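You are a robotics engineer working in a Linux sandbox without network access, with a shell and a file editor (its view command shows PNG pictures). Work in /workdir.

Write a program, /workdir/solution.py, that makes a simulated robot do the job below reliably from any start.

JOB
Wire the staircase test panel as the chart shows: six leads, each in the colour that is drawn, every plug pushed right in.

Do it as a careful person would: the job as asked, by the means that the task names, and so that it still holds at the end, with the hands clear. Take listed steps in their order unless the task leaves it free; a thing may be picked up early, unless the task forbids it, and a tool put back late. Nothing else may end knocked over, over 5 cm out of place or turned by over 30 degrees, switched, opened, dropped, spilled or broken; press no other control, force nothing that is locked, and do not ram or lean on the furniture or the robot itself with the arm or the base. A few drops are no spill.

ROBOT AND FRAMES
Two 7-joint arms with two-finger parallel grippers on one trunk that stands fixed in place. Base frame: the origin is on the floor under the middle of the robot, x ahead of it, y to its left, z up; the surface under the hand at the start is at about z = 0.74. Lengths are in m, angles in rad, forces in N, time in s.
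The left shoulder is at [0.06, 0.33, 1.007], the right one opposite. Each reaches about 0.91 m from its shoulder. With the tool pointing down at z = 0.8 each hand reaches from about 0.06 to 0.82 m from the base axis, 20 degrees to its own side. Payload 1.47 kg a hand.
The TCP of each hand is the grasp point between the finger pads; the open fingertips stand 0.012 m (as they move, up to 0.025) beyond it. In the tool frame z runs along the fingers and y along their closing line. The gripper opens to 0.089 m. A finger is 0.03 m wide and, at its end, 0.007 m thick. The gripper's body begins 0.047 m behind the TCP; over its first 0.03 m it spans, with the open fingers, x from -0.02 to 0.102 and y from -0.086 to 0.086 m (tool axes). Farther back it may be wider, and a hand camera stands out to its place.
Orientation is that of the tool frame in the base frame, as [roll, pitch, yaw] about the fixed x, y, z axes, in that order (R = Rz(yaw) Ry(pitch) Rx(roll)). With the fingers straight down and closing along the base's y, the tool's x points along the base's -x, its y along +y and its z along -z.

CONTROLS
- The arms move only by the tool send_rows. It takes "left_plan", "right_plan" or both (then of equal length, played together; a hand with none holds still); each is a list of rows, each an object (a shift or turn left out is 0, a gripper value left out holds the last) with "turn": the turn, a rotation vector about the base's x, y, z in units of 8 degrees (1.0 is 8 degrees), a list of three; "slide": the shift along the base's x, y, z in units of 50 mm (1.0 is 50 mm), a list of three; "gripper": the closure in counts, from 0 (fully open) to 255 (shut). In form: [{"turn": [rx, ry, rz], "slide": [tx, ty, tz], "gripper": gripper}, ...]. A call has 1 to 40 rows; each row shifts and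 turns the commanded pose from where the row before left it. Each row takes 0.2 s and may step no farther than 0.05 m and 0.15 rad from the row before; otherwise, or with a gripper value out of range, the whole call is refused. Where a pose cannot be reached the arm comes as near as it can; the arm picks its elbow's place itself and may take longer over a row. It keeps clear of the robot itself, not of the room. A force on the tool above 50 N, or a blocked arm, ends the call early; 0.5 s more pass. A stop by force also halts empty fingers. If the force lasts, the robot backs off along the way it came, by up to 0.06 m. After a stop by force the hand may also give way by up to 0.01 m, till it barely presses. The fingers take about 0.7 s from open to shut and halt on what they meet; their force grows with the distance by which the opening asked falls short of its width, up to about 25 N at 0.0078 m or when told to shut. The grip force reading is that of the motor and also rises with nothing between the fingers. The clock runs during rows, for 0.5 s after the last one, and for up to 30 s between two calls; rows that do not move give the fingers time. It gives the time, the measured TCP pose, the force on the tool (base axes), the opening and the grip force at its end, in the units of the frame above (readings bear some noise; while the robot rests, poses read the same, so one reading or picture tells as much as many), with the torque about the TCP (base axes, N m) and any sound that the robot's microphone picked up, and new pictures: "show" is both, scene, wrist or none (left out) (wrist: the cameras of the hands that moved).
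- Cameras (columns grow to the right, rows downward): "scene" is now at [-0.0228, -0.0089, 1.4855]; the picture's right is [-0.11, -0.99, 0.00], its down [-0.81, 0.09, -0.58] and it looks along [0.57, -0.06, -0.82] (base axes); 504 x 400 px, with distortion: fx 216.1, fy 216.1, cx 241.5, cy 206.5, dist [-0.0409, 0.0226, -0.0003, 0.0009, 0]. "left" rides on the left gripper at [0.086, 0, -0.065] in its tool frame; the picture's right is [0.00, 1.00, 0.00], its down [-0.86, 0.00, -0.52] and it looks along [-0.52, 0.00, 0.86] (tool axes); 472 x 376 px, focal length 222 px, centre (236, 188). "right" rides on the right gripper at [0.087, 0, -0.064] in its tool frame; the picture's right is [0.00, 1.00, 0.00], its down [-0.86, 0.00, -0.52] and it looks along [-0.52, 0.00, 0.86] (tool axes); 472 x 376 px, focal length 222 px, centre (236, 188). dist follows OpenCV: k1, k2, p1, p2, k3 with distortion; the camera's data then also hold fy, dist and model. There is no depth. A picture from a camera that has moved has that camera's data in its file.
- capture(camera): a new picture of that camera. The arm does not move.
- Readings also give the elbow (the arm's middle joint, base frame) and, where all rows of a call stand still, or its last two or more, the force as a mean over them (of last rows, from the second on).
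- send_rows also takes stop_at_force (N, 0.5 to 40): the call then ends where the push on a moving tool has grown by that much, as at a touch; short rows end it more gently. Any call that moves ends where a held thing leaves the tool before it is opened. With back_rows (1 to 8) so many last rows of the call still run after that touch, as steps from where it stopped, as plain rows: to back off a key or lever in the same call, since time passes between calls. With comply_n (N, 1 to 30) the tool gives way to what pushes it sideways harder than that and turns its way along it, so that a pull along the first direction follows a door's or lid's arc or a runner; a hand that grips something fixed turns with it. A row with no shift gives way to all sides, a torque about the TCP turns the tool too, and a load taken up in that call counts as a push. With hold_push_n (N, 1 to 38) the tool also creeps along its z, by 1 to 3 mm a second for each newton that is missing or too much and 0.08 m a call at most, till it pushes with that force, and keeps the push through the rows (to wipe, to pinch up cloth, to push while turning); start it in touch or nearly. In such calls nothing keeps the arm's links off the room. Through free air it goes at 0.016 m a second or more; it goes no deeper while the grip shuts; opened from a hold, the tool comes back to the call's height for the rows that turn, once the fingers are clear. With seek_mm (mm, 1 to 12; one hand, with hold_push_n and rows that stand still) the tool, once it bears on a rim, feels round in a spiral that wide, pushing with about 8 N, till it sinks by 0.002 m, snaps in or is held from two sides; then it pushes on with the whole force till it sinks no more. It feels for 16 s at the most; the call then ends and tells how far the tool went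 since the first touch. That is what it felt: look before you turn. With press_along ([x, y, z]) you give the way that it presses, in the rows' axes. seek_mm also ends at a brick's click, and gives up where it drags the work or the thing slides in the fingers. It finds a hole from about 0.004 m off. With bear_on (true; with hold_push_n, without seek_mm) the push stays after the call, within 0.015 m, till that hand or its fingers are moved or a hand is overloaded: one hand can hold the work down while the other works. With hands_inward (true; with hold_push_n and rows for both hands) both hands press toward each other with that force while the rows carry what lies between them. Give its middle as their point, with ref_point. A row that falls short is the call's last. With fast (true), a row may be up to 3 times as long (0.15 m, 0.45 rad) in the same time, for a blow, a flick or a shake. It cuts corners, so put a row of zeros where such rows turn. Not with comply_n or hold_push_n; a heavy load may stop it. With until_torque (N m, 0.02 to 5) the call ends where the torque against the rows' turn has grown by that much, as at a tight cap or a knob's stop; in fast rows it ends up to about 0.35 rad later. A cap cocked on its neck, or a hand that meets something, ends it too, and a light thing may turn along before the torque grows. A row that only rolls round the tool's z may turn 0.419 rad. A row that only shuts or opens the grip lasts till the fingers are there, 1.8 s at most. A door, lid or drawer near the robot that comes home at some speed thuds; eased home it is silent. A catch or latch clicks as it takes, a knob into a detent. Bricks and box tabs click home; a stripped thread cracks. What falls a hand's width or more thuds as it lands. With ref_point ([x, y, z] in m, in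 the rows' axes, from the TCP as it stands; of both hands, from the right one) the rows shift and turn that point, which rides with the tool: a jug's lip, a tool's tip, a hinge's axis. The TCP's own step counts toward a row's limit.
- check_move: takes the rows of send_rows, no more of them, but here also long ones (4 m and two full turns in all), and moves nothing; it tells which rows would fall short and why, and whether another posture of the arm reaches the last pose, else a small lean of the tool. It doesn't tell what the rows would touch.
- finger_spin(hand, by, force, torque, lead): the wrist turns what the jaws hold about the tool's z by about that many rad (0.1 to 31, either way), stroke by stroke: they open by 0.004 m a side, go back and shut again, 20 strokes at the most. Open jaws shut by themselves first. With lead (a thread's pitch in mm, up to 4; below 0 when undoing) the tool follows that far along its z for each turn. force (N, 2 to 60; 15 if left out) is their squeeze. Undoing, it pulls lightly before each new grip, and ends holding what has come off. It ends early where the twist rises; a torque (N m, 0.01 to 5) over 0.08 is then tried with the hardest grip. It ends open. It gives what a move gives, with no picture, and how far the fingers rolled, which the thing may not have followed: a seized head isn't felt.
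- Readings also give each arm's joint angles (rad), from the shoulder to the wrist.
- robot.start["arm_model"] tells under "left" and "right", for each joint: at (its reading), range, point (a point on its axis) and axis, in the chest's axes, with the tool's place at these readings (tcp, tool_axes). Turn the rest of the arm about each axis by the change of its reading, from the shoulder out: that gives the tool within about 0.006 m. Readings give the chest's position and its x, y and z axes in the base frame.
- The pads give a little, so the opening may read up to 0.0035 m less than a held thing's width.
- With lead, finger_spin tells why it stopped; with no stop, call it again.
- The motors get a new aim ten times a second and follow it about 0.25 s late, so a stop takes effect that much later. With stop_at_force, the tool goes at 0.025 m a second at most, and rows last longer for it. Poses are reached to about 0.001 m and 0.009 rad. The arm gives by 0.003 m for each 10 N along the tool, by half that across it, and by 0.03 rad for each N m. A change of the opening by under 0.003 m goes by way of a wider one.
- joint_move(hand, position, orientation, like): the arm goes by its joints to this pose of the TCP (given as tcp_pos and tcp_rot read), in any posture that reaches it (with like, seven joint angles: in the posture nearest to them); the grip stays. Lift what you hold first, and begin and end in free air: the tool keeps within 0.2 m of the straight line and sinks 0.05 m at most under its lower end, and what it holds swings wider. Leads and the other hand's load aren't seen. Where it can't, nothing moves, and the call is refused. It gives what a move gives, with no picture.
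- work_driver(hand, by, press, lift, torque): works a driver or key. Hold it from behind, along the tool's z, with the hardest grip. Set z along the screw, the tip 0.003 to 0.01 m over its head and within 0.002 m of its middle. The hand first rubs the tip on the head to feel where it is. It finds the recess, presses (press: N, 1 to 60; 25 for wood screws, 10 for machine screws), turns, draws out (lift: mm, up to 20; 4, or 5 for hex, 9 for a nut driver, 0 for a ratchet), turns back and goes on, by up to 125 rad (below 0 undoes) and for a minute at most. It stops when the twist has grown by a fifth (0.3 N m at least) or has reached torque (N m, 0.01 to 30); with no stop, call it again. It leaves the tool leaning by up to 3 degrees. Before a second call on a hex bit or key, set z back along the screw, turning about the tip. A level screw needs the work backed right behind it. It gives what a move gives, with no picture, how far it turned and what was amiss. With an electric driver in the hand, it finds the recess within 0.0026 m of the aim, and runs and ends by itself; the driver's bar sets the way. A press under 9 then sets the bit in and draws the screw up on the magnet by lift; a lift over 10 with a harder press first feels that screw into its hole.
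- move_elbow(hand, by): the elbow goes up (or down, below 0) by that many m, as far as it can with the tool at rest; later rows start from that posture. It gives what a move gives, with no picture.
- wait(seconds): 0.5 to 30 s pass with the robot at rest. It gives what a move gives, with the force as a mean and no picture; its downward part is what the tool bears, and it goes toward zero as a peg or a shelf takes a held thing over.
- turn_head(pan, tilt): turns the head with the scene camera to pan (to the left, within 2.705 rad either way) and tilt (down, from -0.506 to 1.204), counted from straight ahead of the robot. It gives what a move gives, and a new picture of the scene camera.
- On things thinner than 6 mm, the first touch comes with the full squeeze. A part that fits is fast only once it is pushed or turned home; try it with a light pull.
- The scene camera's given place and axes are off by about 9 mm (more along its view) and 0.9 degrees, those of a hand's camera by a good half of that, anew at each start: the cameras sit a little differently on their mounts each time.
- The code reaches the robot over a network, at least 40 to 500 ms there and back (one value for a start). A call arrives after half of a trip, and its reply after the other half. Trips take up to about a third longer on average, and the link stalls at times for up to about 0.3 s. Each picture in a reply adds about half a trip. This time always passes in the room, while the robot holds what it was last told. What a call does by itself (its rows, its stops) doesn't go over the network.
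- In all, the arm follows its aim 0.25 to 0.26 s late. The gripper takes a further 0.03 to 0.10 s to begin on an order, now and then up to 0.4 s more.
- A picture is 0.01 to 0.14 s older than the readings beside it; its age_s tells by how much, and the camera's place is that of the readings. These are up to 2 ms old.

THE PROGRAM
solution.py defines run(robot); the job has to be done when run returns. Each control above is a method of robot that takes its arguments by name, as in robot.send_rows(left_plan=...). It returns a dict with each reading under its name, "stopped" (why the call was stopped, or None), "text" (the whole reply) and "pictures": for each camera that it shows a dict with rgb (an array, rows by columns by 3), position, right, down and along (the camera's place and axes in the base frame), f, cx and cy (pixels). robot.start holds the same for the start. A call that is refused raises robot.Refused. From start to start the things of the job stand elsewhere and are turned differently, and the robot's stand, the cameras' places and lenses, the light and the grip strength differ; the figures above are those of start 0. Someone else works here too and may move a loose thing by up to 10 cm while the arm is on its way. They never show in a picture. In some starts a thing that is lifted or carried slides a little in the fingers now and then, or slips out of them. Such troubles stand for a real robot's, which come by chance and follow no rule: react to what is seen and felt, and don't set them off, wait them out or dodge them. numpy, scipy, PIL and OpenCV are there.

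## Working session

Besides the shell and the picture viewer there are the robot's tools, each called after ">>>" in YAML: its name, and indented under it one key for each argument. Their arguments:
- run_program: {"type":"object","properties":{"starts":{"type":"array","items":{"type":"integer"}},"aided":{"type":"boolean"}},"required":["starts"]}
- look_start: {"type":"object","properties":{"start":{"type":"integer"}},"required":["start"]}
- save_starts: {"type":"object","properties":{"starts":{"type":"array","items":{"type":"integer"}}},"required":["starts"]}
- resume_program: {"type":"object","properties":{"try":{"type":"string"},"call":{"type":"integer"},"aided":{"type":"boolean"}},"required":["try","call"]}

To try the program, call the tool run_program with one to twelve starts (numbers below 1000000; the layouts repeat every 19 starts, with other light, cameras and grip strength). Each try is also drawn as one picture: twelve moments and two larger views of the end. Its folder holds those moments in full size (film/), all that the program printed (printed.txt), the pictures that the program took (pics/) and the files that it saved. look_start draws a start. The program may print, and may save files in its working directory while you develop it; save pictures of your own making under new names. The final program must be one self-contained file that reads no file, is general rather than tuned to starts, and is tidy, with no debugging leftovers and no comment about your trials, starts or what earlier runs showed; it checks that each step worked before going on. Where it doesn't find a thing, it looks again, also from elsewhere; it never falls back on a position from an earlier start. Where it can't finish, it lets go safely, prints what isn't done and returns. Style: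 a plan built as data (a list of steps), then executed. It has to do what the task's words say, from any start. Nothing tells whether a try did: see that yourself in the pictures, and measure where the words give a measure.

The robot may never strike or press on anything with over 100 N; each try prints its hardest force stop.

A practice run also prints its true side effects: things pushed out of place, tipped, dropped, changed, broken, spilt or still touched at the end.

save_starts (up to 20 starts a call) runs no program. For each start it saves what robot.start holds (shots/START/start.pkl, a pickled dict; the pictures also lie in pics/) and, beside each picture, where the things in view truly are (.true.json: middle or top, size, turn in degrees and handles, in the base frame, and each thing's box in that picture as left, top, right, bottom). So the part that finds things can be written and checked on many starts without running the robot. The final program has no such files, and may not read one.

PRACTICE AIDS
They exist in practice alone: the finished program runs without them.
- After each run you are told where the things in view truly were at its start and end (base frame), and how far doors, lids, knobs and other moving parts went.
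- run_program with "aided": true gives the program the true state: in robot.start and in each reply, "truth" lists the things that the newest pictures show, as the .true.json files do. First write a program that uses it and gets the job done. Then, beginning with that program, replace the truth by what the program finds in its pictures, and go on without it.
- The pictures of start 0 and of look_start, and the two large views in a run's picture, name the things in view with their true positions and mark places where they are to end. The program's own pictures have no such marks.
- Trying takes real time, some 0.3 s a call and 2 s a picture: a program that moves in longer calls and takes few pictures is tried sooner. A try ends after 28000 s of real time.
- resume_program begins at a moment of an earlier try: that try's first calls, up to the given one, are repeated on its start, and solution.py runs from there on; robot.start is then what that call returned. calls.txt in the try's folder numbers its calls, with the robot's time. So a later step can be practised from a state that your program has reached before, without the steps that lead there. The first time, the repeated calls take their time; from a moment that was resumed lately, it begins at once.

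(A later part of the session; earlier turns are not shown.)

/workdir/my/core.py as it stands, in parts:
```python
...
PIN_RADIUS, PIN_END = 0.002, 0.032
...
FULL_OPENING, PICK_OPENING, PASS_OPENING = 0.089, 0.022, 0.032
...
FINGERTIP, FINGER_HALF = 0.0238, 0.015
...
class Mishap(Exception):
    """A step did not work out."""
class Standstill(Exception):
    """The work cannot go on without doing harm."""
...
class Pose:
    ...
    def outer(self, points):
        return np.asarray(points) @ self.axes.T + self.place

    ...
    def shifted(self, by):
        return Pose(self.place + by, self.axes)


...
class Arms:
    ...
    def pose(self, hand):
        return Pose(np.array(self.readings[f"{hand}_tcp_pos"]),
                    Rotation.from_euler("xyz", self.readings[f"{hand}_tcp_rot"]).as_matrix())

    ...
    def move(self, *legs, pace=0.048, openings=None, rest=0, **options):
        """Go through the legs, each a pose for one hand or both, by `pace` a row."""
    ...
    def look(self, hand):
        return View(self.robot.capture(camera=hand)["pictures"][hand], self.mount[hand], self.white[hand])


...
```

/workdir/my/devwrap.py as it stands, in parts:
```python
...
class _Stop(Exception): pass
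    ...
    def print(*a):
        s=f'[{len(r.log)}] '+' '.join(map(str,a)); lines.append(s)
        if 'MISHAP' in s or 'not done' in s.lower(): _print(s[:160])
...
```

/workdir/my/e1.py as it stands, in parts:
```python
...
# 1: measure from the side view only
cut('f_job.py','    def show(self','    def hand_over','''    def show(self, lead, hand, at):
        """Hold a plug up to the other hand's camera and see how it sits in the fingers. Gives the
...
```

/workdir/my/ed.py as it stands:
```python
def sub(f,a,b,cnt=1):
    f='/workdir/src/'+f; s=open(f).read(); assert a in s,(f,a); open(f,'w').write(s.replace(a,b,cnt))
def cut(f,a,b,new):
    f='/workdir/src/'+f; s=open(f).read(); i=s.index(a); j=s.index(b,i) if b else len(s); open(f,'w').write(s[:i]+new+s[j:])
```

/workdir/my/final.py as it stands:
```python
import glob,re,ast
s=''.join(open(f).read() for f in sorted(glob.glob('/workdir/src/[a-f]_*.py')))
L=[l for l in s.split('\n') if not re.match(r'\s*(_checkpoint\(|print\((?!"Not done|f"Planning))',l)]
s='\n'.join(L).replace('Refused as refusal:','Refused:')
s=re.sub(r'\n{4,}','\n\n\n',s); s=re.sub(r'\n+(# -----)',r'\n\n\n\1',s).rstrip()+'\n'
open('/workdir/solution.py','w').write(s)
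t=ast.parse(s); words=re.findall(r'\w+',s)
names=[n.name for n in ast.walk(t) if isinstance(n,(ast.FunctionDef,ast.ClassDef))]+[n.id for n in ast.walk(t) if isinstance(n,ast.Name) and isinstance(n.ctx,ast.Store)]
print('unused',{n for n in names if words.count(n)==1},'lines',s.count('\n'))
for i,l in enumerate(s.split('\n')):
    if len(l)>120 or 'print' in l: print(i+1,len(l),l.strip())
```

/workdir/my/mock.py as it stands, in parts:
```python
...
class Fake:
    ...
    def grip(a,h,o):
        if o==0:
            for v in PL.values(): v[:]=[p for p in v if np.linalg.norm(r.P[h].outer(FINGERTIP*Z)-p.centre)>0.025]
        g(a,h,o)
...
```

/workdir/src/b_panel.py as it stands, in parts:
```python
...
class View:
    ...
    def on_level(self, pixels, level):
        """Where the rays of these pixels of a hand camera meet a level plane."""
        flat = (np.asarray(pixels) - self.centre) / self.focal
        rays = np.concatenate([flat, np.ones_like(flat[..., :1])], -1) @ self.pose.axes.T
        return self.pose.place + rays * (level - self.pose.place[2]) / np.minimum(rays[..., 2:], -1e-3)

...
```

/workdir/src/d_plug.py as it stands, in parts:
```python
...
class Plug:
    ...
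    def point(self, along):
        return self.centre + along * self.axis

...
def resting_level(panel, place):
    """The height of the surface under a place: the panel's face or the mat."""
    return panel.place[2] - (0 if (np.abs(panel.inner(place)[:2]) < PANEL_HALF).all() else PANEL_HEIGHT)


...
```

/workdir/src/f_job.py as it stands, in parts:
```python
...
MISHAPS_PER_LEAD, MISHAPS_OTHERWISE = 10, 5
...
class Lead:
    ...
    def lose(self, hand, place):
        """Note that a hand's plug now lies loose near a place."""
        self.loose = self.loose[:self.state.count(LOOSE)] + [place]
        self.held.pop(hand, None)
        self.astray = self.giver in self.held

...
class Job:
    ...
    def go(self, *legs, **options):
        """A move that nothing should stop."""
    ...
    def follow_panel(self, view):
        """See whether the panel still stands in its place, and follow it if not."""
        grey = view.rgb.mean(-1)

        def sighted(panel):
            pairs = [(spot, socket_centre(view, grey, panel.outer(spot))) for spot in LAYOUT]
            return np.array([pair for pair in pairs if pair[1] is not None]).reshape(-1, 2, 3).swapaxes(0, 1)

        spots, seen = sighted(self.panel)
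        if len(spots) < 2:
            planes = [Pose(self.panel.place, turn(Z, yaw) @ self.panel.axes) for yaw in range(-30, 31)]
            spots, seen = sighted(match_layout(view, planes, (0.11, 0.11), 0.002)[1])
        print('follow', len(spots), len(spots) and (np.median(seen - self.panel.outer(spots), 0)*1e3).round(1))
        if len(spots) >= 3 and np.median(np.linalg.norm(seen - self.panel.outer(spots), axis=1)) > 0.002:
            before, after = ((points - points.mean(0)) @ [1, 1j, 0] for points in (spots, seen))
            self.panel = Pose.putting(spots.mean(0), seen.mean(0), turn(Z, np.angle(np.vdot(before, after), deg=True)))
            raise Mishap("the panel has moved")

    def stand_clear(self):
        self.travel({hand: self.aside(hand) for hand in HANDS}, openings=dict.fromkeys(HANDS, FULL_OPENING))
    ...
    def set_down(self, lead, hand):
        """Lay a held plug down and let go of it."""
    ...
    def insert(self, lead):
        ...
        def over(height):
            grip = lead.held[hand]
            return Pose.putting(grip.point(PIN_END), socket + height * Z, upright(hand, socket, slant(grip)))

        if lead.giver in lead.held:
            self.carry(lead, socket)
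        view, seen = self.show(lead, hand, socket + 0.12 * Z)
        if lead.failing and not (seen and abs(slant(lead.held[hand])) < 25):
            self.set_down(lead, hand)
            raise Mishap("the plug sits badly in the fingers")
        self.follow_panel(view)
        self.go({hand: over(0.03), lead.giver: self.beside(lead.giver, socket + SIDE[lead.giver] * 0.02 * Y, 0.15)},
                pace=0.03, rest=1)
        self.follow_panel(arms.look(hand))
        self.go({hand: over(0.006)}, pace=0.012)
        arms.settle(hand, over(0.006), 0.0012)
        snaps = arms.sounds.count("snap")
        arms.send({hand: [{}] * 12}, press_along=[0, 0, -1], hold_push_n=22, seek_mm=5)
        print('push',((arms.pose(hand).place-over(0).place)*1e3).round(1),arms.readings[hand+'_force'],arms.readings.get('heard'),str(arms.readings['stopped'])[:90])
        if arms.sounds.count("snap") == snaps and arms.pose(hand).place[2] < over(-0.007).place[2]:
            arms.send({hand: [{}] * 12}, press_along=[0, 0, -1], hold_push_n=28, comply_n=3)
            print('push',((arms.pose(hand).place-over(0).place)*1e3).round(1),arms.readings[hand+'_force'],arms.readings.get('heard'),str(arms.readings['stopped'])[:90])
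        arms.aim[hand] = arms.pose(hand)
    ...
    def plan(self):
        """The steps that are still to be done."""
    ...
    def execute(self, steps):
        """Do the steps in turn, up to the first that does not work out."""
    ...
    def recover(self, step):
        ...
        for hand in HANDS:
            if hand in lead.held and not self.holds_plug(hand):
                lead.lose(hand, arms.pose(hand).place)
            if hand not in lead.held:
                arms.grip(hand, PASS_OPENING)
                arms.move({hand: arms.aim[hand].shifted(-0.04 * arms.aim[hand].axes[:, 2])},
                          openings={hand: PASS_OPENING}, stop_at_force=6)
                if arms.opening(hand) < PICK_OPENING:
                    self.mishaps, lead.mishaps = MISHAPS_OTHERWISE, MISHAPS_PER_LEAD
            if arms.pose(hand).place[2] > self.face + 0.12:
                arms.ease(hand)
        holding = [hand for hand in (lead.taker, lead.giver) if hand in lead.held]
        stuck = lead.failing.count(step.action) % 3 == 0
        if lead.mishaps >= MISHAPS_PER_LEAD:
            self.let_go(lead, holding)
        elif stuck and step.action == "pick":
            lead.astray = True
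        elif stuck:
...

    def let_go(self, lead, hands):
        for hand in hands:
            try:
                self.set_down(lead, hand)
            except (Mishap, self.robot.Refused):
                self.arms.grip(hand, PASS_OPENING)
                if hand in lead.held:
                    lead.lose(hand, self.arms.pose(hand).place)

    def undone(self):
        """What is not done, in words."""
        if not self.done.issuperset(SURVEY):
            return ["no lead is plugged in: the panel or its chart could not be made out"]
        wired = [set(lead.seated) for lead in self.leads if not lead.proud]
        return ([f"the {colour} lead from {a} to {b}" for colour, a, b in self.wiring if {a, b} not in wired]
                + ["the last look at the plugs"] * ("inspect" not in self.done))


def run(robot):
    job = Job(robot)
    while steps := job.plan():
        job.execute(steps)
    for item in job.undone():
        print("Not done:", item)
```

```bash
cd /workdir && cat src/b_panel.py; cat my/mock.py; cat my/fuzz.py; cat my/ed.py; cat my/devwrap.py
```

```text
# ---------------------------------------------------------------- pictures

class View:
    """A picture and its camera; `mount` corrects the camera's given place and axes."""

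    def __init__(self, picture, mount=np.zeros(6), white=np.ones(3)):
        self.picture = picture
        self.white = white
        given = Pose(np.array(picture["position"]),
                     np.array([picture[name] for name in ("right", "down", "along")]).T)
        self.pose = Pose(given.outer(mount[:3]), given.axes @ Rotation.from_rotvec(mount[3:]).as_matrix())
        self.focal = np.array([picture["f"], picture.get("fy", picture["f"])])
        self.centre = np.array([picture["cx"], picture["cy"]]) - 0.5

    @property
    def rgb(self):
        return (self.picture["rgb"] / self.white).astype(np.float32)

    def within(self, pose):
        """The same view in the frame of a pose."""
        view = copy.copy(self)
        view.pose = Pose(pose.inner(self.pose.place), pose.axes.T @ self.pose.axes)
        return view

    def project(self, points):
        local = self.pose.inner(points)
        flat = local[..., :2] / np.maximum(local[..., 2:], 1e-4)
        if "dist" in self.picture:
            k1, k2, _, _, k3 = self.picture["dist"]
            r2 = np.minimum((flat ** 2).sum(-1, keepdims=True), 2.5)
            flat = flat * (1 + k1 * r2 + k2 * r2 ** 2 + k3 * r2 ** 3)
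        return flat * self.focal + self.centre

    def on_level(self, pixels, level):
        """Where the rays of these pixels of a hand camera meet a level plane."""
        flat = (np.asarray(pixels) - self.centre) / self.focal
        rays = np.concatenate([flat, np.ones_like(flat[..., :1])], -1) @ self.pose.axes.T
        return self.pose.place + rays * (level - self.pose.place[2]) / np.minimum(rays[..., 2:], -1e-3)

    def sample(self, image, points, outside=np.nan):
        """The values of an image at a two-dimensional array of points."""
        pixels = np.clip(self.project(points), -10, 5000).astype(np.float32)
        return cv2.remap(image, pixels, None, cv2.INTER_LINEAR, borderValue=(outside,) * 4)


def disc(radius):
    span = np.arange(-int(radius), int(radius) + 1)
    return (np.hypot(*np.meshgrid(span, span)) <= radius).astype(np.uint8)


def match_layout(view, planes, reach, cell):
    """Find the pattern of the sockets as spots on one of the planes, within `reach` of its origin.
    Gives how well it matches and the pattern's pose."""
    span = np.ceil(np.asarray(reach) / cell).astype(int)
    margin = np.ceil(PANEL_HALF / cell).astype(int)
    xs, ys = (np.arange(-n, n + 1) * cell for n in span + margin)
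    grid = xs[:, None, None] * X + ys[None, :, None] * Y
    palest = view.rgb.min(-1)
    best = (-1.0, None)
    for plane in planes:
        flat = view.sample(palest, plane.outer(grid), 0.0)
        paper = cv2.morphologyEx(flat, cv2.MORPH_CLOSE, np.ones((int(0.03 / cell) | 1,) * 2, np.uint8))
        ink = (paper - flat) / (paper + 30)
        spots = cv2.GaussianBlur(ink, (0, 0), 0.004 / cell) - cv2.GaussianBlur(ink, (0, 0), 0.012 / cell)
        spots = np.sqrt(np.maximum(spots, 0))
        corners = np.rint(LAYOUT[:, :2] / cell).astype(int) + margin
        total = sum(spots[i:i + 2 * span[0] + 1, j:j + 2 * span[1] + 1] for i, j in corners) / len(corners)
        if total.max() > best[0]:
            offset = (np.array(np.unravel_index(total.argmax(), total.shape)) - span) * cell
            best = (float(total.max()), Pose(plane.outer([*offset, 0.0]), plane.axes))
    return best


def apparent_panel(view, rough):
    """The pose that the panel seems to have in the view of a camera that is not yet calibrated."""
    panel = rough
    for rises, yaws, reach, cell in ((np.linspace(-0.04, 0.04, 11), (-3, 0, 3), 0.07, 0.003),
                                     (np.linspace(-0.004, 0.004, 5), range(-2, 3), 0.015, 0.0015)):
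        planes = [Pose(panel.place + rise * Z, turn(Z, yaw) @ panel.axes) for rise in rises for yaw in yaws]
        panel = match_layout(view, planes, (reach, reach), cell)[1]
    return panel


def socket_centre(view, grey, guess):
    """The middle of the dark disc of a socket near `guess`, or None if its rim is not in plain view."""
    angles = np.linspace(0, 2 * np.pi, 40, endpoint=False)
    spokes = np.stack([np.cos(angles), np.sin(angles), 0 * angles], -1)
    radii = np.arange(0.0045, 0.0135, 0.0002)
    centre = guess
    for slack in (0.002, 0.0008, 0.0004):
        profiles = view.sample(grey, centre + spokes[:, None] * radii[:, None])
        if np.isnan(profiles).any():
            return None
        dark, light = np.median(profiles[:, :8]), np.median(profiles[:, -8:])
        level = (dark + light) / 2
        rising = (profiles[:, :-1] < level) & (profiles[:, 1:] >= level)
        rows = np.flatnonzero(rising.any(1))
        if dark > 0.8 * light or len(rows) < 24:
            return None
        first = rising[rows].argmax(1)
        before, after = profiles[rows, first], profiles[rows, first + 1]
        excess = radii[first] + 0.0002 * (level - before) / (after - before) - SOCKET_RADIUS
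        terms = np.c_[spokes[rows, :2], np.ones(len(rows))]
        weights = np.ones(len(rows))
        for _ in range(6):
            fit = np.linalg.lstsq(terms * weights[:, None], excess * weights, rcond=None)[0]
            weights = 1 / (1 + ((terms @ fit - excess) / slack) ** 2)
        centre = centre + [fit[0], fit[1], 0.0]
    return centre if (weights > 0.5).sum() >= 29 and abs(fit[2]) < 0.0007 else None


def socket_pixels(view, panel):
    """The pixels of the sockets in plain view, by their index in the layout."""
    grey = view.rgb.mean(-1)
    centres = [socket_centre(view, grey, guess) for guess in panel.outer(LAYOUT)]
    return {i: view.project(centre) for i, centre in enumerate(centres) if centre is not None}


def calibrate(sightings, panel):
    """Fit the panel's pose and both cameras' mounts to sightings (hand, picture, socket pixels).
    Gives these and the typical misfit in pixels."""
    def unpack(v):
        return Pose(v[:3], turn(Z, np.degrees(v[3]))), dict(zip(HANDS, v[4:].reshape(2, 6)))

    def misfit(v):
        pose, mounts = unpack(v)
        parts = [View(picture, mounts[hand]).project(pose.outer(LAYOUT[list(pixels)])) - list(pixels.values())
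                 for hand, picture, pixels in sightings]
        return np.r_[np.concatenate(parts).ravel(), 15 * v[4:]]

    start = np.r_[panel.place, np.radians(bearing(panel.axes[:, 0])), np.zeros(12)]
    fit = least_squares(misfit, least_squares(misfit, start).x, loss="soft_l1", f_scale=0.2)
    return *unpack(fit.x), float(np.median(np.abs(fit.fun)))


def face_colour(view, panel):
    """The tint of the panel's white face in this view."""
    xs, ys = (np.linspace(-0.9, 0.9, 30) * half for half in PANEL_HALF)
    colours = view.sample(view.rgb, panel.outer(xs[:, None, None] * X + ys[None, :, None] * Y))
    colour = np.nanpercentile(colours.reshape(-1, 3), 60, axis=0)
    return colour / colour.mean()

import sys,pickle,numpy as np,traceback
sys.path.insert(0,'/workdir/my')
import core as C
from core import *
from kin import Kin
FAST=__name__!='__main__'
class Fake:
    class Refused(Exception): pass
    def __init__(s,shift):
        s.start=pickle.load(open('/workdir/shots/0/start.pkl','rb')); s.t=0; s.n=0; s.pics=0
        s.P={h:Pose(np.array(s.start[h+'_tcp_pos']),Rotation.from_euler('xyz',s.start[h+'_tcp_rot']).as_matrix()) for h in HANDS}
        s.w={h:0.089 for h in HANDS}; s.worst={}; s.times={}; s.near={}
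        s.K={h:Kin(s.start,h) for h in HANDS}; s.q={h:np.array(s.start[h+'_joint angles']) for h in HANDS}; s.Q={h:[] for h in HANDS}; s.jm=0; s.gap=[]; s.me=0; s.swing=[]
    def where(s): return '/'.join([x.name for x in traceback.extract_stack() if x.filename.endswith('core.py') and x.name not in('run','execute','go','move','send','travel','work','do')])
    def send_rows(s,left_plan=None,right_plan=None,**k):
        s.n+=1; pl={h:p for h,p in zip(HANDS,(left_plan,right_plan)) if p is not None}
        n=len(next(iter(pl.values()))); assert 1<=n<=40 and all(len(p)==n for p in pl.values()); w=s.where(); t0=s.t
        for i in range(n):
            dt=0.2
            for h,p in pl.items():
                r=p[i]; d=np.array(r.get('slide',[0,0,0]))*0.05; a=np.radians(np.array(r.get('turn',[0,0,0]))*8)
                assert np.linalg.norm(d)<=0.05 and np.linalg.norm(a)<=0.15
                s.P[h]=Pose(s.P[h].place+d,Rotation.from_rotvec(a).as_matrix()@s.P[h].axes)
                s.q[h],e=s.K[h].ik(s.P[h].place,s.P[h].axes,s.q[h]); s.Q[h].append((w,s.q[h],e,s.swivel(h)[0],s.n))
                if 'gripper' in r: s.w[h]=max(0.012,0.089*(1-r['gripper']/255))
                if 'stop_at_force' in k: dt=max(dt,np.linalg.norm(d)/0.025)
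                sh=s.P[h].inner(SHOULDER*[1,SIDE[h],1]); x=np.hypot(sh[2]+0.247,np.hypot(*sh[:2])-0.076)
                s.worst[w]=max(s.worst.get(w,0),x)
            s.t+=dt
            s.gap.append((s.arms_gap(),w))
            if FAST: continue
            a,b=(s.P[h].outer(hull(s.w[h])) for h in HANDS)
            s.near[w]=min(s.near.get(w,1),np.linalg.norm(a[:,None]-b,axis=-1).min())
        s.t+=0.7; s.times[w]=s.times.get(w,0)+s.t-t0
        return s.reply(k)
    def swivel(s,h):
        p,R,P,A=s.K[h].fk(s.q[h]); S=SHOULDER*[1,SIDE[h],1]; W=p-0.247*R[:,2]; E=P[3]
        u=unit(W-S); up=unit(Z-u*u[2]); sd=np.cross(up,u)
        return -SIDE[h]*np.degrees(np.arctan2((E-S)@sd,(E-S)@up)),E
    def joint_move(s,hand,position,orientation,like):
        s.jm+=1; s.t+=3; s.P[hand]=Pose(np.array(position),Rotation.from_euler('xyz',orientation).as_matrix())
        q=np.array(like,float)
        for _ in range(8): q,e=s.K[hand].ik(s.P[hand].place,s.P[hand].axes,q+0.3*(np.array(like)-q))
        s.swing.append(round(max(np.linalg.norm(s.K[hand].fk(s.q[hand]+t*(q-s.q[hand]))[0]-s.P[hand].place) for t in(.25,.5,.75))*1e3)); s.q[hand]=q; return s.reply({})
    def move_elbow(s,hand,by):
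        h=hand; K=s.K[h]; z=s.swivel(h)[1][2]+by; s.me+=1; s.t+=1.5
        for _ in range(100):
            z0=s.swivel(h)[1][2]
            if (z-z0)*by<=0: break
            q=s.q[h]; pp,RR,P,A=K.fk(q); n=np.linalg.svd(np.r_[np.cross(A,pp-P).T,A.T])[2][-1]
            s.q[h]=q+0.01*n; d=s.swivel(h)[1][2]-z0
            s.q[h],_=K.ik(s.P[h].place,s.P[h].axes,q+0.03*n*np.sign(d*by))
        return s.reply({})
    def arms_gap(s):
        L=[]
        for h in HANDS:
            P=s.K[h].fk(s.q[h])[2]; t=np.linspace(0,1,8)[:,None]; S=SHOULDER*[1,SIDE[h],1]
            L.append(np.r_[S+t*(P[3]-S),P[3]+t*(P[5]-P[3])])
        return np.linalg.norm(L[0][:,None]-L[1],axis=-1).min()
    def reply(s,k):
        o={'stopped':None,'time_s':s.t,'chest position':s.start['chest position'],'chest axes':s.start['chest axes']}
        if 'hold_push_n' in k: o['heard']='snap'
        for h in HANDS: o.update({h+'_tcp_pos':s.P[h].place,h+'_tcp_rot':Rotation.from_matrix(s.P[h].axes).as_euler('xyz'),h+'_grip_width':s.w[h],h+'_force':[0,0,0],h+'_joint angles':s.q[h].tolist(),h+'_elbow':s.swivel(h)[1].tolist()})
        return o
    def capture(s,camera): s.pics+=1; s.t+=0.4; return {'pictures':{camera:s.start['pictures'][camera]}}
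def box(x,y,z,n=3): return np.array(np.meshgrid(*[np.linspace(*v,n) for v in(x,y,z)])).reshape(3,-1).T
def hull(w): return np.r_[box((-.015,.015),(-w/2-.008,w/2+.008),(-.01,.024)),box((-.015,.015),(-w/2-.04,w/2+.04),(-.047,-.033)),box((-.025,.025),(-.06,.06),(-.14,-.05),4),box((.065,.102),(-.025,.025),(-.09,-.047)),box((-.07,-.03),(-.025,.025),(-.15,-.08)),box((-.045,.045),(-.045,.045),(-.3,-.14),4)]
def setup(shift):
    sh=np.array([*shift,0]); panel=Pose(np.array([0.4673,-0.1052,0.7915])+sh,np.eye(3))
    r=Fake(shift)
    PL={'red':[(.393,.264),(.448,.23),(.394,-.376),(.449,-.41)],'blue':[(.393,.198),(.448,.164)],'yellow':[(.393,.132),(.448,.098),(.394,-.44),(.449,-.474)],'black':[(.394,-.31),(.449,-.344)]}
    PL={c:[Plug(np.array([*p,.758])+sh,-X,0.8) for p in v] for c,v in PL.items()}
    last=[None]; look=C.Arms.look
    def lk(a,h): last[0]=h; return C.View(a.robot.capture(camera=h)['pictures'][h])
    C.Arms.look=lk
    def lying(e,panel):
        cam=r.P[last[0]].outer(CAMERA)
        return [p for p in PL[e.colour] if np.linalg.norm((p.centre-cam)[:2])<0.2]
    class Ev:
        def __init__(s,v,c,part=None): s.colour=c
    C.Evidence=Ev; C.lying_plugs=lying
    g=C.Arms.__dict__.get('_g',C.Arms.grip); C.Arms._g=g
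    def grip(a,h,o):
        if o==0:
            for v in PL.values(): v[:]=[p for p in v if np.linalg.norm(r.P[h].outer(FINGERTIP*Z)-p.centre)>0.025]
        g(a,h,o)
    C.Arms.grip=grip
    C.fit_plug=lambda ev,guess,*a,**k: Plug(guess.centre,guess.axis,0.8)
    C.match_layout=lambda *a:(0.5,panel); C.socket_pixels=lambda *a:{i:0 for i in range(14)}
    C.calibrate=lambda *a:(panel,{h:np.zeros(6) for h in HANDS},0.07); C.socket_centre=lambda v,g,p:p
    C.read_chart=lambda *a:[('red','L','FUSE IN'),('red','FUSE OUT','DOWN C'),('yellow','DOWN 1','UP 1'),('yellow','DOWN 2','UP 2'),('blue','UP C','LAMP L'),('black','N','LAMP N')]
    C._checkpoint=lambda j:0; C.standing_plug=lambda e,s,m:(Plug(s.centre+0.005*Z,s.axis) if np.linalg.norm(panel.inner(s.centre)[:2]-SOCKETS["UP 1"])<0.01 else s); C.cable_map=lambda *a:0; C.lies_clear=lambda *a:np.array([True]); C.Job.follow_panel=lambda *a:0
    return r,PL
if __name__=='__main__':
  for i,shift in enumerate([(0,0),(-.05,0),(.1,.05)]):
    r,_=setup(shift)
    C.print=lambda *a: print(*a) if (i==0 and isinstance(a[0],list) and 'lead' in str(a[0])) or 'MISHAP' in str(a[0]) or 'done' in str(a[0]) else 0
    C.run(r); print(shift,round(r.t),r.n,r.pics,{k:round(v,3) for k,v in r.worst.items() if v>0.616})
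    if i==0: print({k:round(v) for k,v in r.times.items()})
    print({k:round(v*1e3) for k,v in r.near.items() if v<0.05})
    for h in HANDS:
        Q=np.array([x[1] for x in r.Q[h]]); sw=np.array([x[3] for x in r.Q[h]]); j=Q[:,5].argmin()
        print(' ',h,'resets',r.jm,'max|q|',np.abs(Q).max(0).round(1),'min j6',Q[j,5].round(2),r.Q[h][j][0],r.Q[h][j][4],'swivel',sw.min().round(),sw.max().round(),'short',{x[0] for x in r.Q[h] if x[2]>0.002})
        print('   ',[int(x) for x in sw[::len(sw)//30]], {w:round(min(x[1][5] for x in r.Q[h] if x[0]==w),2) for w in {x[0] for x in r.Q[h] if x[1][5]<0.5}})
import mock,random,collections,traceback
from mock import *
class NoKin:
    def __init__(s,*a): pass
    def ik(s,p,a,q): return q,0
mock.Kin=NoKin
Fake.swivel=lambda s,h:(0,np.zeros(3)); Fake.arms_gap=lambda s:1; Fake.where=lambda s:''
Fake.joint_move=lambda s,**k:s.reply({})
rep=Fake.reply; res=collections.Counter(); acts=collections.Counter()
for seed in range(int(sys.argv[1])):
    R=random.Random(seed); p=R.choice([0.003,0.01,0.03,0.1])
    r,PL=setup((0,0)); panel=C.match_layout()[1]; out=[]; J=[None]
    C.print=lambda *a: out.append(a)
    C._checkpoint=lambda j:J.__setitem__(0,j)
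    def reply(s,k):
        assert s.n<6000
        for h in HANDS:
            if s.w[h]==0.012 and R.random()<p: s.w[h]=0.0
        o=rep(s,k)
        if R.random()<p/2: o['stopped']='force'
        if R.random()<4*p: o['heard']=None
        return o
    Fake.reply=reply
    ly=C.lying_plugs
    def lying(e,pn):
        if not J[0].leads or R.random()<0.3: return ly(e,pn)
        l=[l for l in J[0].leads if l.colour==e.colour and l.state in NEXT and l.mishaps<10]
        return [Plug(on_level(c,0.758),turn(Z,R.gauss(0,30))@-X,0.8) for c in l[0].loose if R.random()>p] if l else ly(e,pn)
    C.lying_plugs=lying
    C.free_stretches=lambda *a:[Plug(panel.outer([0,R.choice([-.26,.26]),-0.035]),-X)]*(R.random()<0.8)
    C.fit_plug=lambda ev,g,*a,**k: Plug(g.centre,g.axis,0.8 if R.random()>3*p else 0.1)
    C.standing_plug=lambda e,s,m: s if R.random()>p else R.choice([None,Plug(s.centre+0.005*Z,s.axis)])
    try:
        C.run(r); nd=[a for a in out if a[0]=='Not done:']
        res[p,'undone' if nd else 'ok',any(l.held for l in J[0].leads),min(r.P[h].place[2] for h in HANDS)>0.88]+=1
        acts.update(a[1] for a in out if a[0]=='STEP')
    except Exception: res['crash']+=1; print(seed,traceback.format_exc()[-700:]) if res['crash']<3 else 0
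for k in sorted(res,key=str): print(k,res[k])
print(acts)
def sub(f,a,b,cnt=1):
    f='/workdir/src/'+f; s=open(f).read(); assert a in s,(f,a); open(f,'w').write(s.replace(a,b,cnt))
def cut(f,a,b,new):
    f='/workdir/src/'+f; s=open(f).read(); i=s.index(a); j=s.index(b,i) if b else len(s); open(f,'w').write(s[:i]+new+s[j:])


# ---- dev harness
import pickle as _pk, time as _tm, traceback as _tb
_FAULTS=globals().get('_FAULTS',[])   # (colour, state, action, sub-call, hand)
_now=[None]
class _Rec:
    def __init__(s,r): s._r=r; s.log=[]; s.start=r.start; s.Refused=r.Refused
    def __getattr__(s,n):
        f=getattr(s._r,n)
        def g(**k):
            st=[x.name for x in _tb.extract_stack()[:-1]]
            st=[x for x in (st[st.index('run')+1:] if 'run' in st else st) if x not in('run','execute','go','travel')]
            if _FAULTS and n=='send_rows' and _now[0]:
                col,state,path,hand=_FAULTS[0]
                if any(l.colour==col and l.state==state for l in _now[0].leads) and '/'.join(st).startswith(path):
                    _FAULTS.pop(0); print('INJECT',col,state,path,hand)
                    k={a:(b[:max(1,int(len(b)*0.7))] if a.endswith('_plan') else b) for a,b in k.items()}
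                    s.log.append((n,k,f(**k),st))
                    for plan in ([{'gripper':160},{},{},{}],[{'gripper':255}]):
                        k={hand+'_plan':plan}; rep=f(**k); s.log.append((n,k,rep,st))
                    return dict(rep,stopped='injected slip')
            rep=f(**k); s.log.append((n,k,rep,st)); return rep
        return g
_run=run
_print=print
_cps={}
class _Stop(Exception): pass
def _checkpoint(j):
    _now[0]=j
    if not j.leads: return
    L=[dict(vars(l),proud={},held={h:(p.centre,p.axis) for h,p in l.held.items()}) for l in j.leads]
    _cps[len(j.robot.log)]=_pk.dumps((j.panel.place,j.panel.axes,j.arms.mount,j.arms.white,j.wiring,L))
    if '_HOOK' in globals(): _HOOK(j)
if '_CP' in globals():
    _init=Job.__init__
    def _resumed(j,robot):
        _init(j,robot); p,a,j.arms.mount,j.arms.white,j.wiring,L=_pk.loads(_CP); j.panel=Pose(p,a); j.done=set(SURVEY)
        j.leads=[Lead(**dict({k:v for k,v in l.items() if k in Lead.__dataclass_fields__},held={h:Plug(*v) for h,v in l['held'].items()})) for l in L]
    Job.__init__=_resumed
def run(robot):
    global print
    r=_Rec(robot); t=_tm.time()
    lines=[]
    def print(*a):
        s=f'[{len(r.log)}] '+' '.join(map(str,a)); lines.append(s)
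        if 'MISHAP' in s or 'not done' in s.lower(): _print(s[:160])
    try: _run(r)
    except _Stop: pass
    finally:
        open('out.txt','w').write('\n'.join(lines)+'\n')
        _pk.dump((robot.start,r.log),open('log.pkl','wb')); _pk.dump(_cps,open('cps.pkl','wb')); _print('real',round(_tm.time()-t),'cpu',round(_tm.process_time()),'began',_tm.strftime('%H:%M:%S',_tm.gmtime(t)))
```

```bash
cd /workdir && ls; ls tries | tail -40; for d in tries/021* ; do echo $d; ls $d | head -20; done | head -40
```

```text
my
pics
runs
shots
solution.py
src
start0
tries/021*ls: cannot access 'tries': No such file or directory
ls: cannot access 'tries/021*': No such file or directory
```

```bash
cd /workdir && ls runs | tail -50; python - <<'E'
import glob,re,collections
for pre in ('017','021'):
    C=collections.Counter()
    for f in sorted(glob.glob(f'runs/{pre}*/out.txt')):
        L=open(f).read().split('\n'); cur=None; rec=[]
        for l in L:
            if 'STEP' in l: 
                cur=[l.split()[2]]; rec.append(cur)
            elif 'follow' in l: cur.append(int(l.split()[2]))
        print(f,[tuple(r[1:]) for r in rec if len(r)>1])
E
```

```text
002_start1
003_start0
004_start0
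005_start0
005_start1
005_start10
005_start11
005_start14
006_start0
007_start0
008_start0
009_start2
010_start3
011_start7
012_start7
013_start7
014_start7
015_start7
016_start24
016_start4
016_start6
017_start100
017_start115
017_start116
017_start117
017_start118
017_start139
017_start143
017_start150
018_start1001
018_start12345
018_start23456
018_start2502
018_start271828
018_start314159
018_start34567
018_start4003
018_start45678
018_start56789
018_start67890
018_start7777
019_start314159
020_start314159
021_start23456
021_start4003
021_start56789
021_start67890
runs/017_start100/out.txt [(9, 8), (11, 9), (9, 9), (8, 4), (6, 6), (9, 6), (5, 4), (6, 5), (4, 2), (6, 3), (3, 4), (3, 1), (5,)]
runs/017_start115/out.txt [(9, 9), (12, 11), (10, 9), (9, 6), (8, 8), (10, 7), (3, 4), (6, 4), (3, 3), (6, 4), (2, 2), (2, 2), (6,)]
runs/017_start116/out.txt [(9, 8), (11, 8), (11, 10), (9, 3), (6, 7), (9, 7), (3, 3), (8, 5), (3, 3), (6, 6), (2, 2), (3, 2), (9,)]
runs/017_start117/out.txt [(10, 8), (12, 11), (10, 10), (8, 6), (6, 8), (10, 5), (3, 5), (6, 6), (3, 3), (6, 4), (2, 3), (4, 0), (5,)]
runs/017_start118/out.txt [(10, 8), (12, 8), (11, 10), (9, 5), (7, 7), (9, 6), (4, 2), (5, 6), (3, 4), (5, 5), (3, 3), (4, 2), (10,)]
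runs/017_start139/out.txt [(8, 7), (12, 9), (11, 9), (7, 6), (6, 7), (8, 9), (4, 4), (6, 6), (4, 2), (7, 4), (2, 2), (3, 2), (6,)]
runs/017_start143/out.txt [(10, 8), (12, 8), (9, 8), (8, 5), (6, 5), (9, 7), (3, 4), (6, 6), (3, 3), (7, 5), (2, 2), (4, 2), (7,)]
runs/017_start150/out.txt [(10, 8), (12, 9), (9, 10), (9, 4), (7, 7), (8, 6), (3, 4), (7, 5), (3, 3), (7, 4), (3, 2), (4, 2), (6,)]
runs/021_start23456/out.txt [(9, 7), (13, 9), (11, 9), (9, 4), (9, 5), (9, 5), (5, 4), (6, 5), (4, 2), (5, 5), (3, 3), (4, 2), (7,)]
runs/021_start4003/out.txt [(9, 8), (12, 10), (11, 10), (9, 6), (7, 7), (8, 6), (3, 4), (6, 5), (3, 2), (5, 4), (2, 2), (2, 2), (7,)]
runs/021_start56789/out.txt [(9, 8), (12, 8), (11, 11), (7, 4), (7, 9), (8, 7), (4, 3), (6, 5), (3, 3), (6, 6), (3, 2), (3, 2), (6,)]
runs/021_start67890/out.txt [(9, 8), (12, 9), (10, 11), (7, 7), (7, 7), (9, 6), (4, 3), (5, 6), (4, 3), (5, 6), (1, 2), (3, 2), (8,)]
```

```bash
cd /workdir/my && cp -r ../src src_bak6 && python - <<'E'
from ed import *
f='f_job.py'
sub(f,'''        """See whether the panel still stands in its place, and follow it if not."""''','''        """See whether the panel still stands in its place, and follow it if not. Gives how many
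        of its sockets are in sight."""''')
sub(f,'''            raise Mishap("the panel has moved")
''','''            raise Mishap("the panel has moved")
        return len(spots)
''')
sub(f,'''        self.follow_panel(view)
        self.go({hand: over(0.03)''','''        in_sight = self.follow_panel(view)
        self.go({hand: over(0.03)''')
sub(f,'''        self.follow_panel(arms.look(hand))
''','''        in_sight += self.follow_panel(arms.look(hand))
        if lead.failing and not in_sight:
            raise Standstill("the sockets are no longer to be seen")
''')
sub(f,'''                    self.mishaps, lead.mishaps = MISHAPS_OTHERWISE, MISHAPS_PER_LEAD
''','''                    raise Standstill(f"the {hand} hand does not open")
''')
cut(f,'    def let_go(self','    def undone(self','''    def let_go(self, lead, hands):
        for hand in hands:
            try:
                self.set_down(lead, hand)
            except (Mishap, self.robot.Refused):
                if hand in lead.held:
                    self.let_down(lead, hand)

    def let_down(self, lead, hand):
        """Lower a held plug right where it is and let go of it."""
        arms, start = self.arms, self.arms.pose(hand)
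        lowest = start.outer([lead.held[hand].point(PIN_END), FINGERTIP * Z])[:, 2].min()
        arms.move({hand: start.shifted((resting_level(self.panel, start.place) - lowest) * Z)}, stop_at_force=4)
        arms.grip(hand, PASS_OPENING)
        lead.lose(hand, start.place)
        arms.move({hand: Pose(on_level(start.place, self.face + 0.16), start.axes)}, stop_at_force=4)

    def give_up(self):
        for lead in self.leads:
            for hand in list(lead.held):
                self.let_down(lead, hand)

''')
cut(f,'def run(robot):',None,'''def run(robot):
    job = Job(robot)
    try:
        while steps := job.plan():
            job.execute(steps)
    except (Standstill, robot.Refused) as reason:
        print(f"Giving up: {reason}")
        job.give_up()
    for item in job.undone():
        print("Not done:", item)
''')
s=open('final.py').read().replace('f"Planning)','f"Planning|f"Giving up)'); open('final.py','w').write(s)
E
grep -n "def resting_level" -A8 ../src/d_plug.py; export OMP_NUM_THREADS=1 OPENBLAS_NUM_THREADS=1; sh build.sh; cd /workdir/my; (timeout 500 python mock.py > mock.out 2>&1 &) ; timeout 500 python fuzz.py 60; sleep 5; cat mock.out
```

```text
151:def resting_level(panel, place):
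152-    """The height of the surface under a place: the panel's face or the mat."""
153-    return panel.place[2] - (0 if (np.abs(panel.inner(place)[:2]) < PANEL_HALF).all() else PANEL_HEIGHT)
154-
155-
156-def lying_plugs(evidence, panel):
157-    """The plugs that lie on the mat or the panel, the clearest first."""
158-    view = evidence.view
159-    bulk = cv2.GaussianBlur(evidence.relief(31) * evidence.like, (0, 0), 3.5)
(0.003, 'ok', False, np.True_) 11
(0.003, 'undone', False, np.True_) 6
(0.01, 'ok', False, np.True_) 15
(0.01, 'undone', False, np.True_) 2
(0.03, 'ok', False, np.True_) 5
(0.03, 'undone', False, np.True_) 8
(0.1, 'undone', False, np.True_) 13
Counter({'pick': 1101, 'hand_over': 767, 'insert': 672, 'put_back': 93, 'find_panel': 71, 'calibrate': 71, 'gather': 64, 'read_chart': 63, 'find_leads': 61, 'inspect': 55, 'unplug': 50})
[('the yellow lead from UP 1 to DOWN 1', 'left'), ('the yellow lead from DOWN 2 to UP 2', 'right'), ('the red lead from FUSE OUT to DOWN C', 'left'), ('the red lead from FUSE IN to L', 'right'), ('the black lead from N to LAMP N', 'right'), ('the blue lead from UP C to LAMP L', 'left')]
MISHAP inspect not every plug is right in
(0, 0) 572 239 63 {'pick/locate/look_down': np.float64(0.619)}
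{'calibrate': 28, 'read_chart': 5, 'find_leads': 6, 'pick/locate/look_down': 40, 'pick/pinch': 57, 'pick/pinch/grip': 11, 'hand_over/show': 24, 'hand_over': 68, 'hand_over/grip': 22, 'insert/carry': 21, 'insert/show': 33, 'insert': 77, 'insert/grip': 12, 'insert/withdraw': 78, 'inspect/stand_clear': 15, 'inspect': 15, 'unplug': 9, 'unplug/grip': 1}
{'pick/pinch': 37, 'pick/pinch/grip': 41, 'hand_over/show': 32, 'hand_over': 7, 'hand_over/grip': 7, 'insert/show': 14, 'insert': 26, 'insert/grip': 49, 'insert/withdraw': 47, 'unplug': 28, 'unplug/grip': 30}
  left resets 8 max|q| [1.6 1.  1.3 2.8 1.4 1.3 2.4] min j6 0.32 calibrate 7 swivel -36.0 25.0 short set()
    [-14, 22, -3, 1, 6, -3, 0, -13, -5, 1, -2, 1, -5, 0, 2, -4, 0, -3, 0, 0, -1, -5, 5, 5, 16, -13, 0, -5, -1, -1, 4] {'pick/pinch/grip': np.float64(0.43), 'pick/pinch': np.float64(0.43), 'hand_over': np.float64(0.34), 'insert': np.float64(0.48), 'hand_over/grip': np.float64(0.34), 'insert/show': np.float64(0.41), 'calibrate': np.float64(0.32), 'pick/locate/look_down': np.float64(0.4)}
  right resets 8 max|q| [1.5 1.1 1.2 2.9 1.6 1.6 2.7] min j6 0.17 hand_over 89 swivel -42.0 11.0 short set()
    [-22, 0, 3, 1, 2, 0, 0, -11, 1, 3, 0, -9, 0, -3, 3, -6, 3, 5, 1, -2, 0, 5, 0, 0, 0, -3, -6, -26, 0, -8, -23] {'hand_over/show': np.float64(0.46), 'pick/pinch/grip': np.float64(0.43), 'pick/pinch': np.float64(0.43), 'hand_over': np.float64(0.17), 'hand_over/grip': np.float64(0.17), 'calibrate': np.float64(0.43), 'pick/locate/look_down': np.float64(0.24)}
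MISHAP inspect not every plug is right in
(-0.05, 0) 572 239 63 {}
{'pick/pinch': 37, 'pick/pinch/grip': 41, 'hand_over/show': 32, 'hand_over': 7, 'hand_over/grip': 7, 'insert/show': 14, 'insert': 26, 'insert/grip': 49, 'insert/withdraw': 47, 'unplug': 28, 'unplug/grip': 30}
  left resets 8 max|q| [1.4 1.  1.2 2.9 1.4 1.4 2.4] min j6 0.25 hand_over 54 swivel -58.0 22.0 short set()
    [-15, 9, 0, 0, 12, -1, 5, -16, -2, 3, -8, 0, 0, -1, 0, -2, 0, -8, 1, 1, -3, -10, 5, -4, 19, 1, 1, -2, 0, -7, 5] {'pick/pinch/grip': np.float64(0.42), 'pick/pinch': np.float64(0.42), 'hand_over': np.float64(0.25), 'insert': np.float64(0.44), 'hand_over/grip': np.float64(0.25), 'insert/show': np.float64(0.37), 'calibrate': np.float64(0.25), 'pick/locate/look_down': np.float64(0.31)}
  right resets 8 max|q| [1.5 1.5 1.2 3.  1.7 1.7 2.6] min j6 0.36 hand_over 89 swivel -55.0 19.0 short set()
    [-23, 3, 4, 2, 3, 0, 0, -16, 2, 5, -1, 0, 1, -10, 1, -14, 8, 14, 1, -9, 0, 3, 2, 2, 0, -4, -8, -32, 0, -11, -28] {'hand_over/show': np.float64(0.43), 'pick/pinch/grip': np.float64(0.42), 'pick/pinch': np.float64(0.42), 'hand_over': np.float64(0.36), 'insert/carry': np.float64(0.5), 'hand_over/grip': np.float64(0.36), 'calibrate': np.float64(0.42), 'pick/locate/look_down': np.float64(0.4)}
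MISHAP inspect not every plug is right in
(0.1, 0.05) 559 239 63 {'pick/locate/look_down': np.float64(0.621), 'hand_over/show': np.float64(0.618), 'insert/withdraw': np.float64(0.625)}
{'pick/pinch': 37, 'pick/pinch/grip': 41, 'hand_over/show': 32, 'hand_over': 7, 'hand_over/grip': 7, 'insert/show': 14, 'insert': 26, 'insert/grip': 49, 'insert/withdraw': 47, 'unplug': 28, 'unplug/grip': 30}
  left resets 3 max|q| [1.4 1.  0.9 2.6 1.3 1.5 2.6] min j6 0.4 calibrate 8 swivel -18.0 23.0 short set()
    [-12, 3, -1, 2, 1, -6, -4, -11, -6, -1, 5, 0, 4, 0, -2, -10, -11, -3, 0, -3, -4, 0, 1, 0, 6, -1, -7, 2, 2, 2, 1] {'calibrate': np.float64(0.4)}
  right resets 3 max|q| [1.6 0.9 1.2 2.6 1.3 1.6 2.8] min j6 0.42 calibrate 3 swivel -19.0 33.0 short set()
    [-19, 1, -2, 0, 0, 4, 5, -2, 0, 0, 0, -10, -10, -2, -3, -1, 5, 0, -1, -1, 1, 0, 2, -11, -1, 0, -1, -3, -2, -3, -5] {'hand_over': np.float64(0.44), 'calibrate': np.float64(0.42), 'pick/locate/look_down': np.float64(0.5), 'hand_over/grip': np.float64(0.44)}
```

```bash
cd /workdir/my && sed -i 's/C.Job.follow_panel=lambda \*a:0/C.Job.follow_panel=lambda *a:5/' mock.py && sed -i "s/        acts.update(a\[1\] for a in out if a\[0\]=='STEP')/        acts.update(a[1] for a in out if a[0]=='STEP'); acts.update(a[0] for a in out if str(a[0]).startswith('Giving'))/" fuzz.py && export OMP_NUM_THREADS=1 OPENBLAS_NUM_THREADS=1; timeout 550 python fuzz.py 80
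```

```text
(0.003, 'ok', False, np.True_) 23
(0.01, 'ok', False, np.True_) 20
(0.03, 'ok', False, np.True_) 17
(0.03, 'undone', False, np.True_) 1
(0.1, 'undone', False, np.True_) 19
Counter({'pick': 1975, 'hand_over': 1322, 'insert': 1161, 'put_back': 195, 'gather': 125, 'inspect': 115, 'unplug': 101, 'find_panel': 97, 'calibrate': 96, 'read_chart': 85, 'find_leads': 83})
```

```bash
cd /workdir && python my/final.py && cp solution.py my/final_v2.py && python -c "print([(s,s%19) for s in (200,311,418,533,651,766,877,992,1111,1224)])"
```

```text
unused {'run'} lines 1347
1034 46 whose print looks like black cable."""
1271 62 print(f"Planning anew after {step}: {mishap}")
1344 37 print(f"Giving up: {reason}")
1347 32 print("Not done:", item)
[(200, 10), (311, 7), (418, 0), (533, 1), (651, 5), (766, 6), (877, 3), (992, 4), (1111, 9), (1224, 8)]
```

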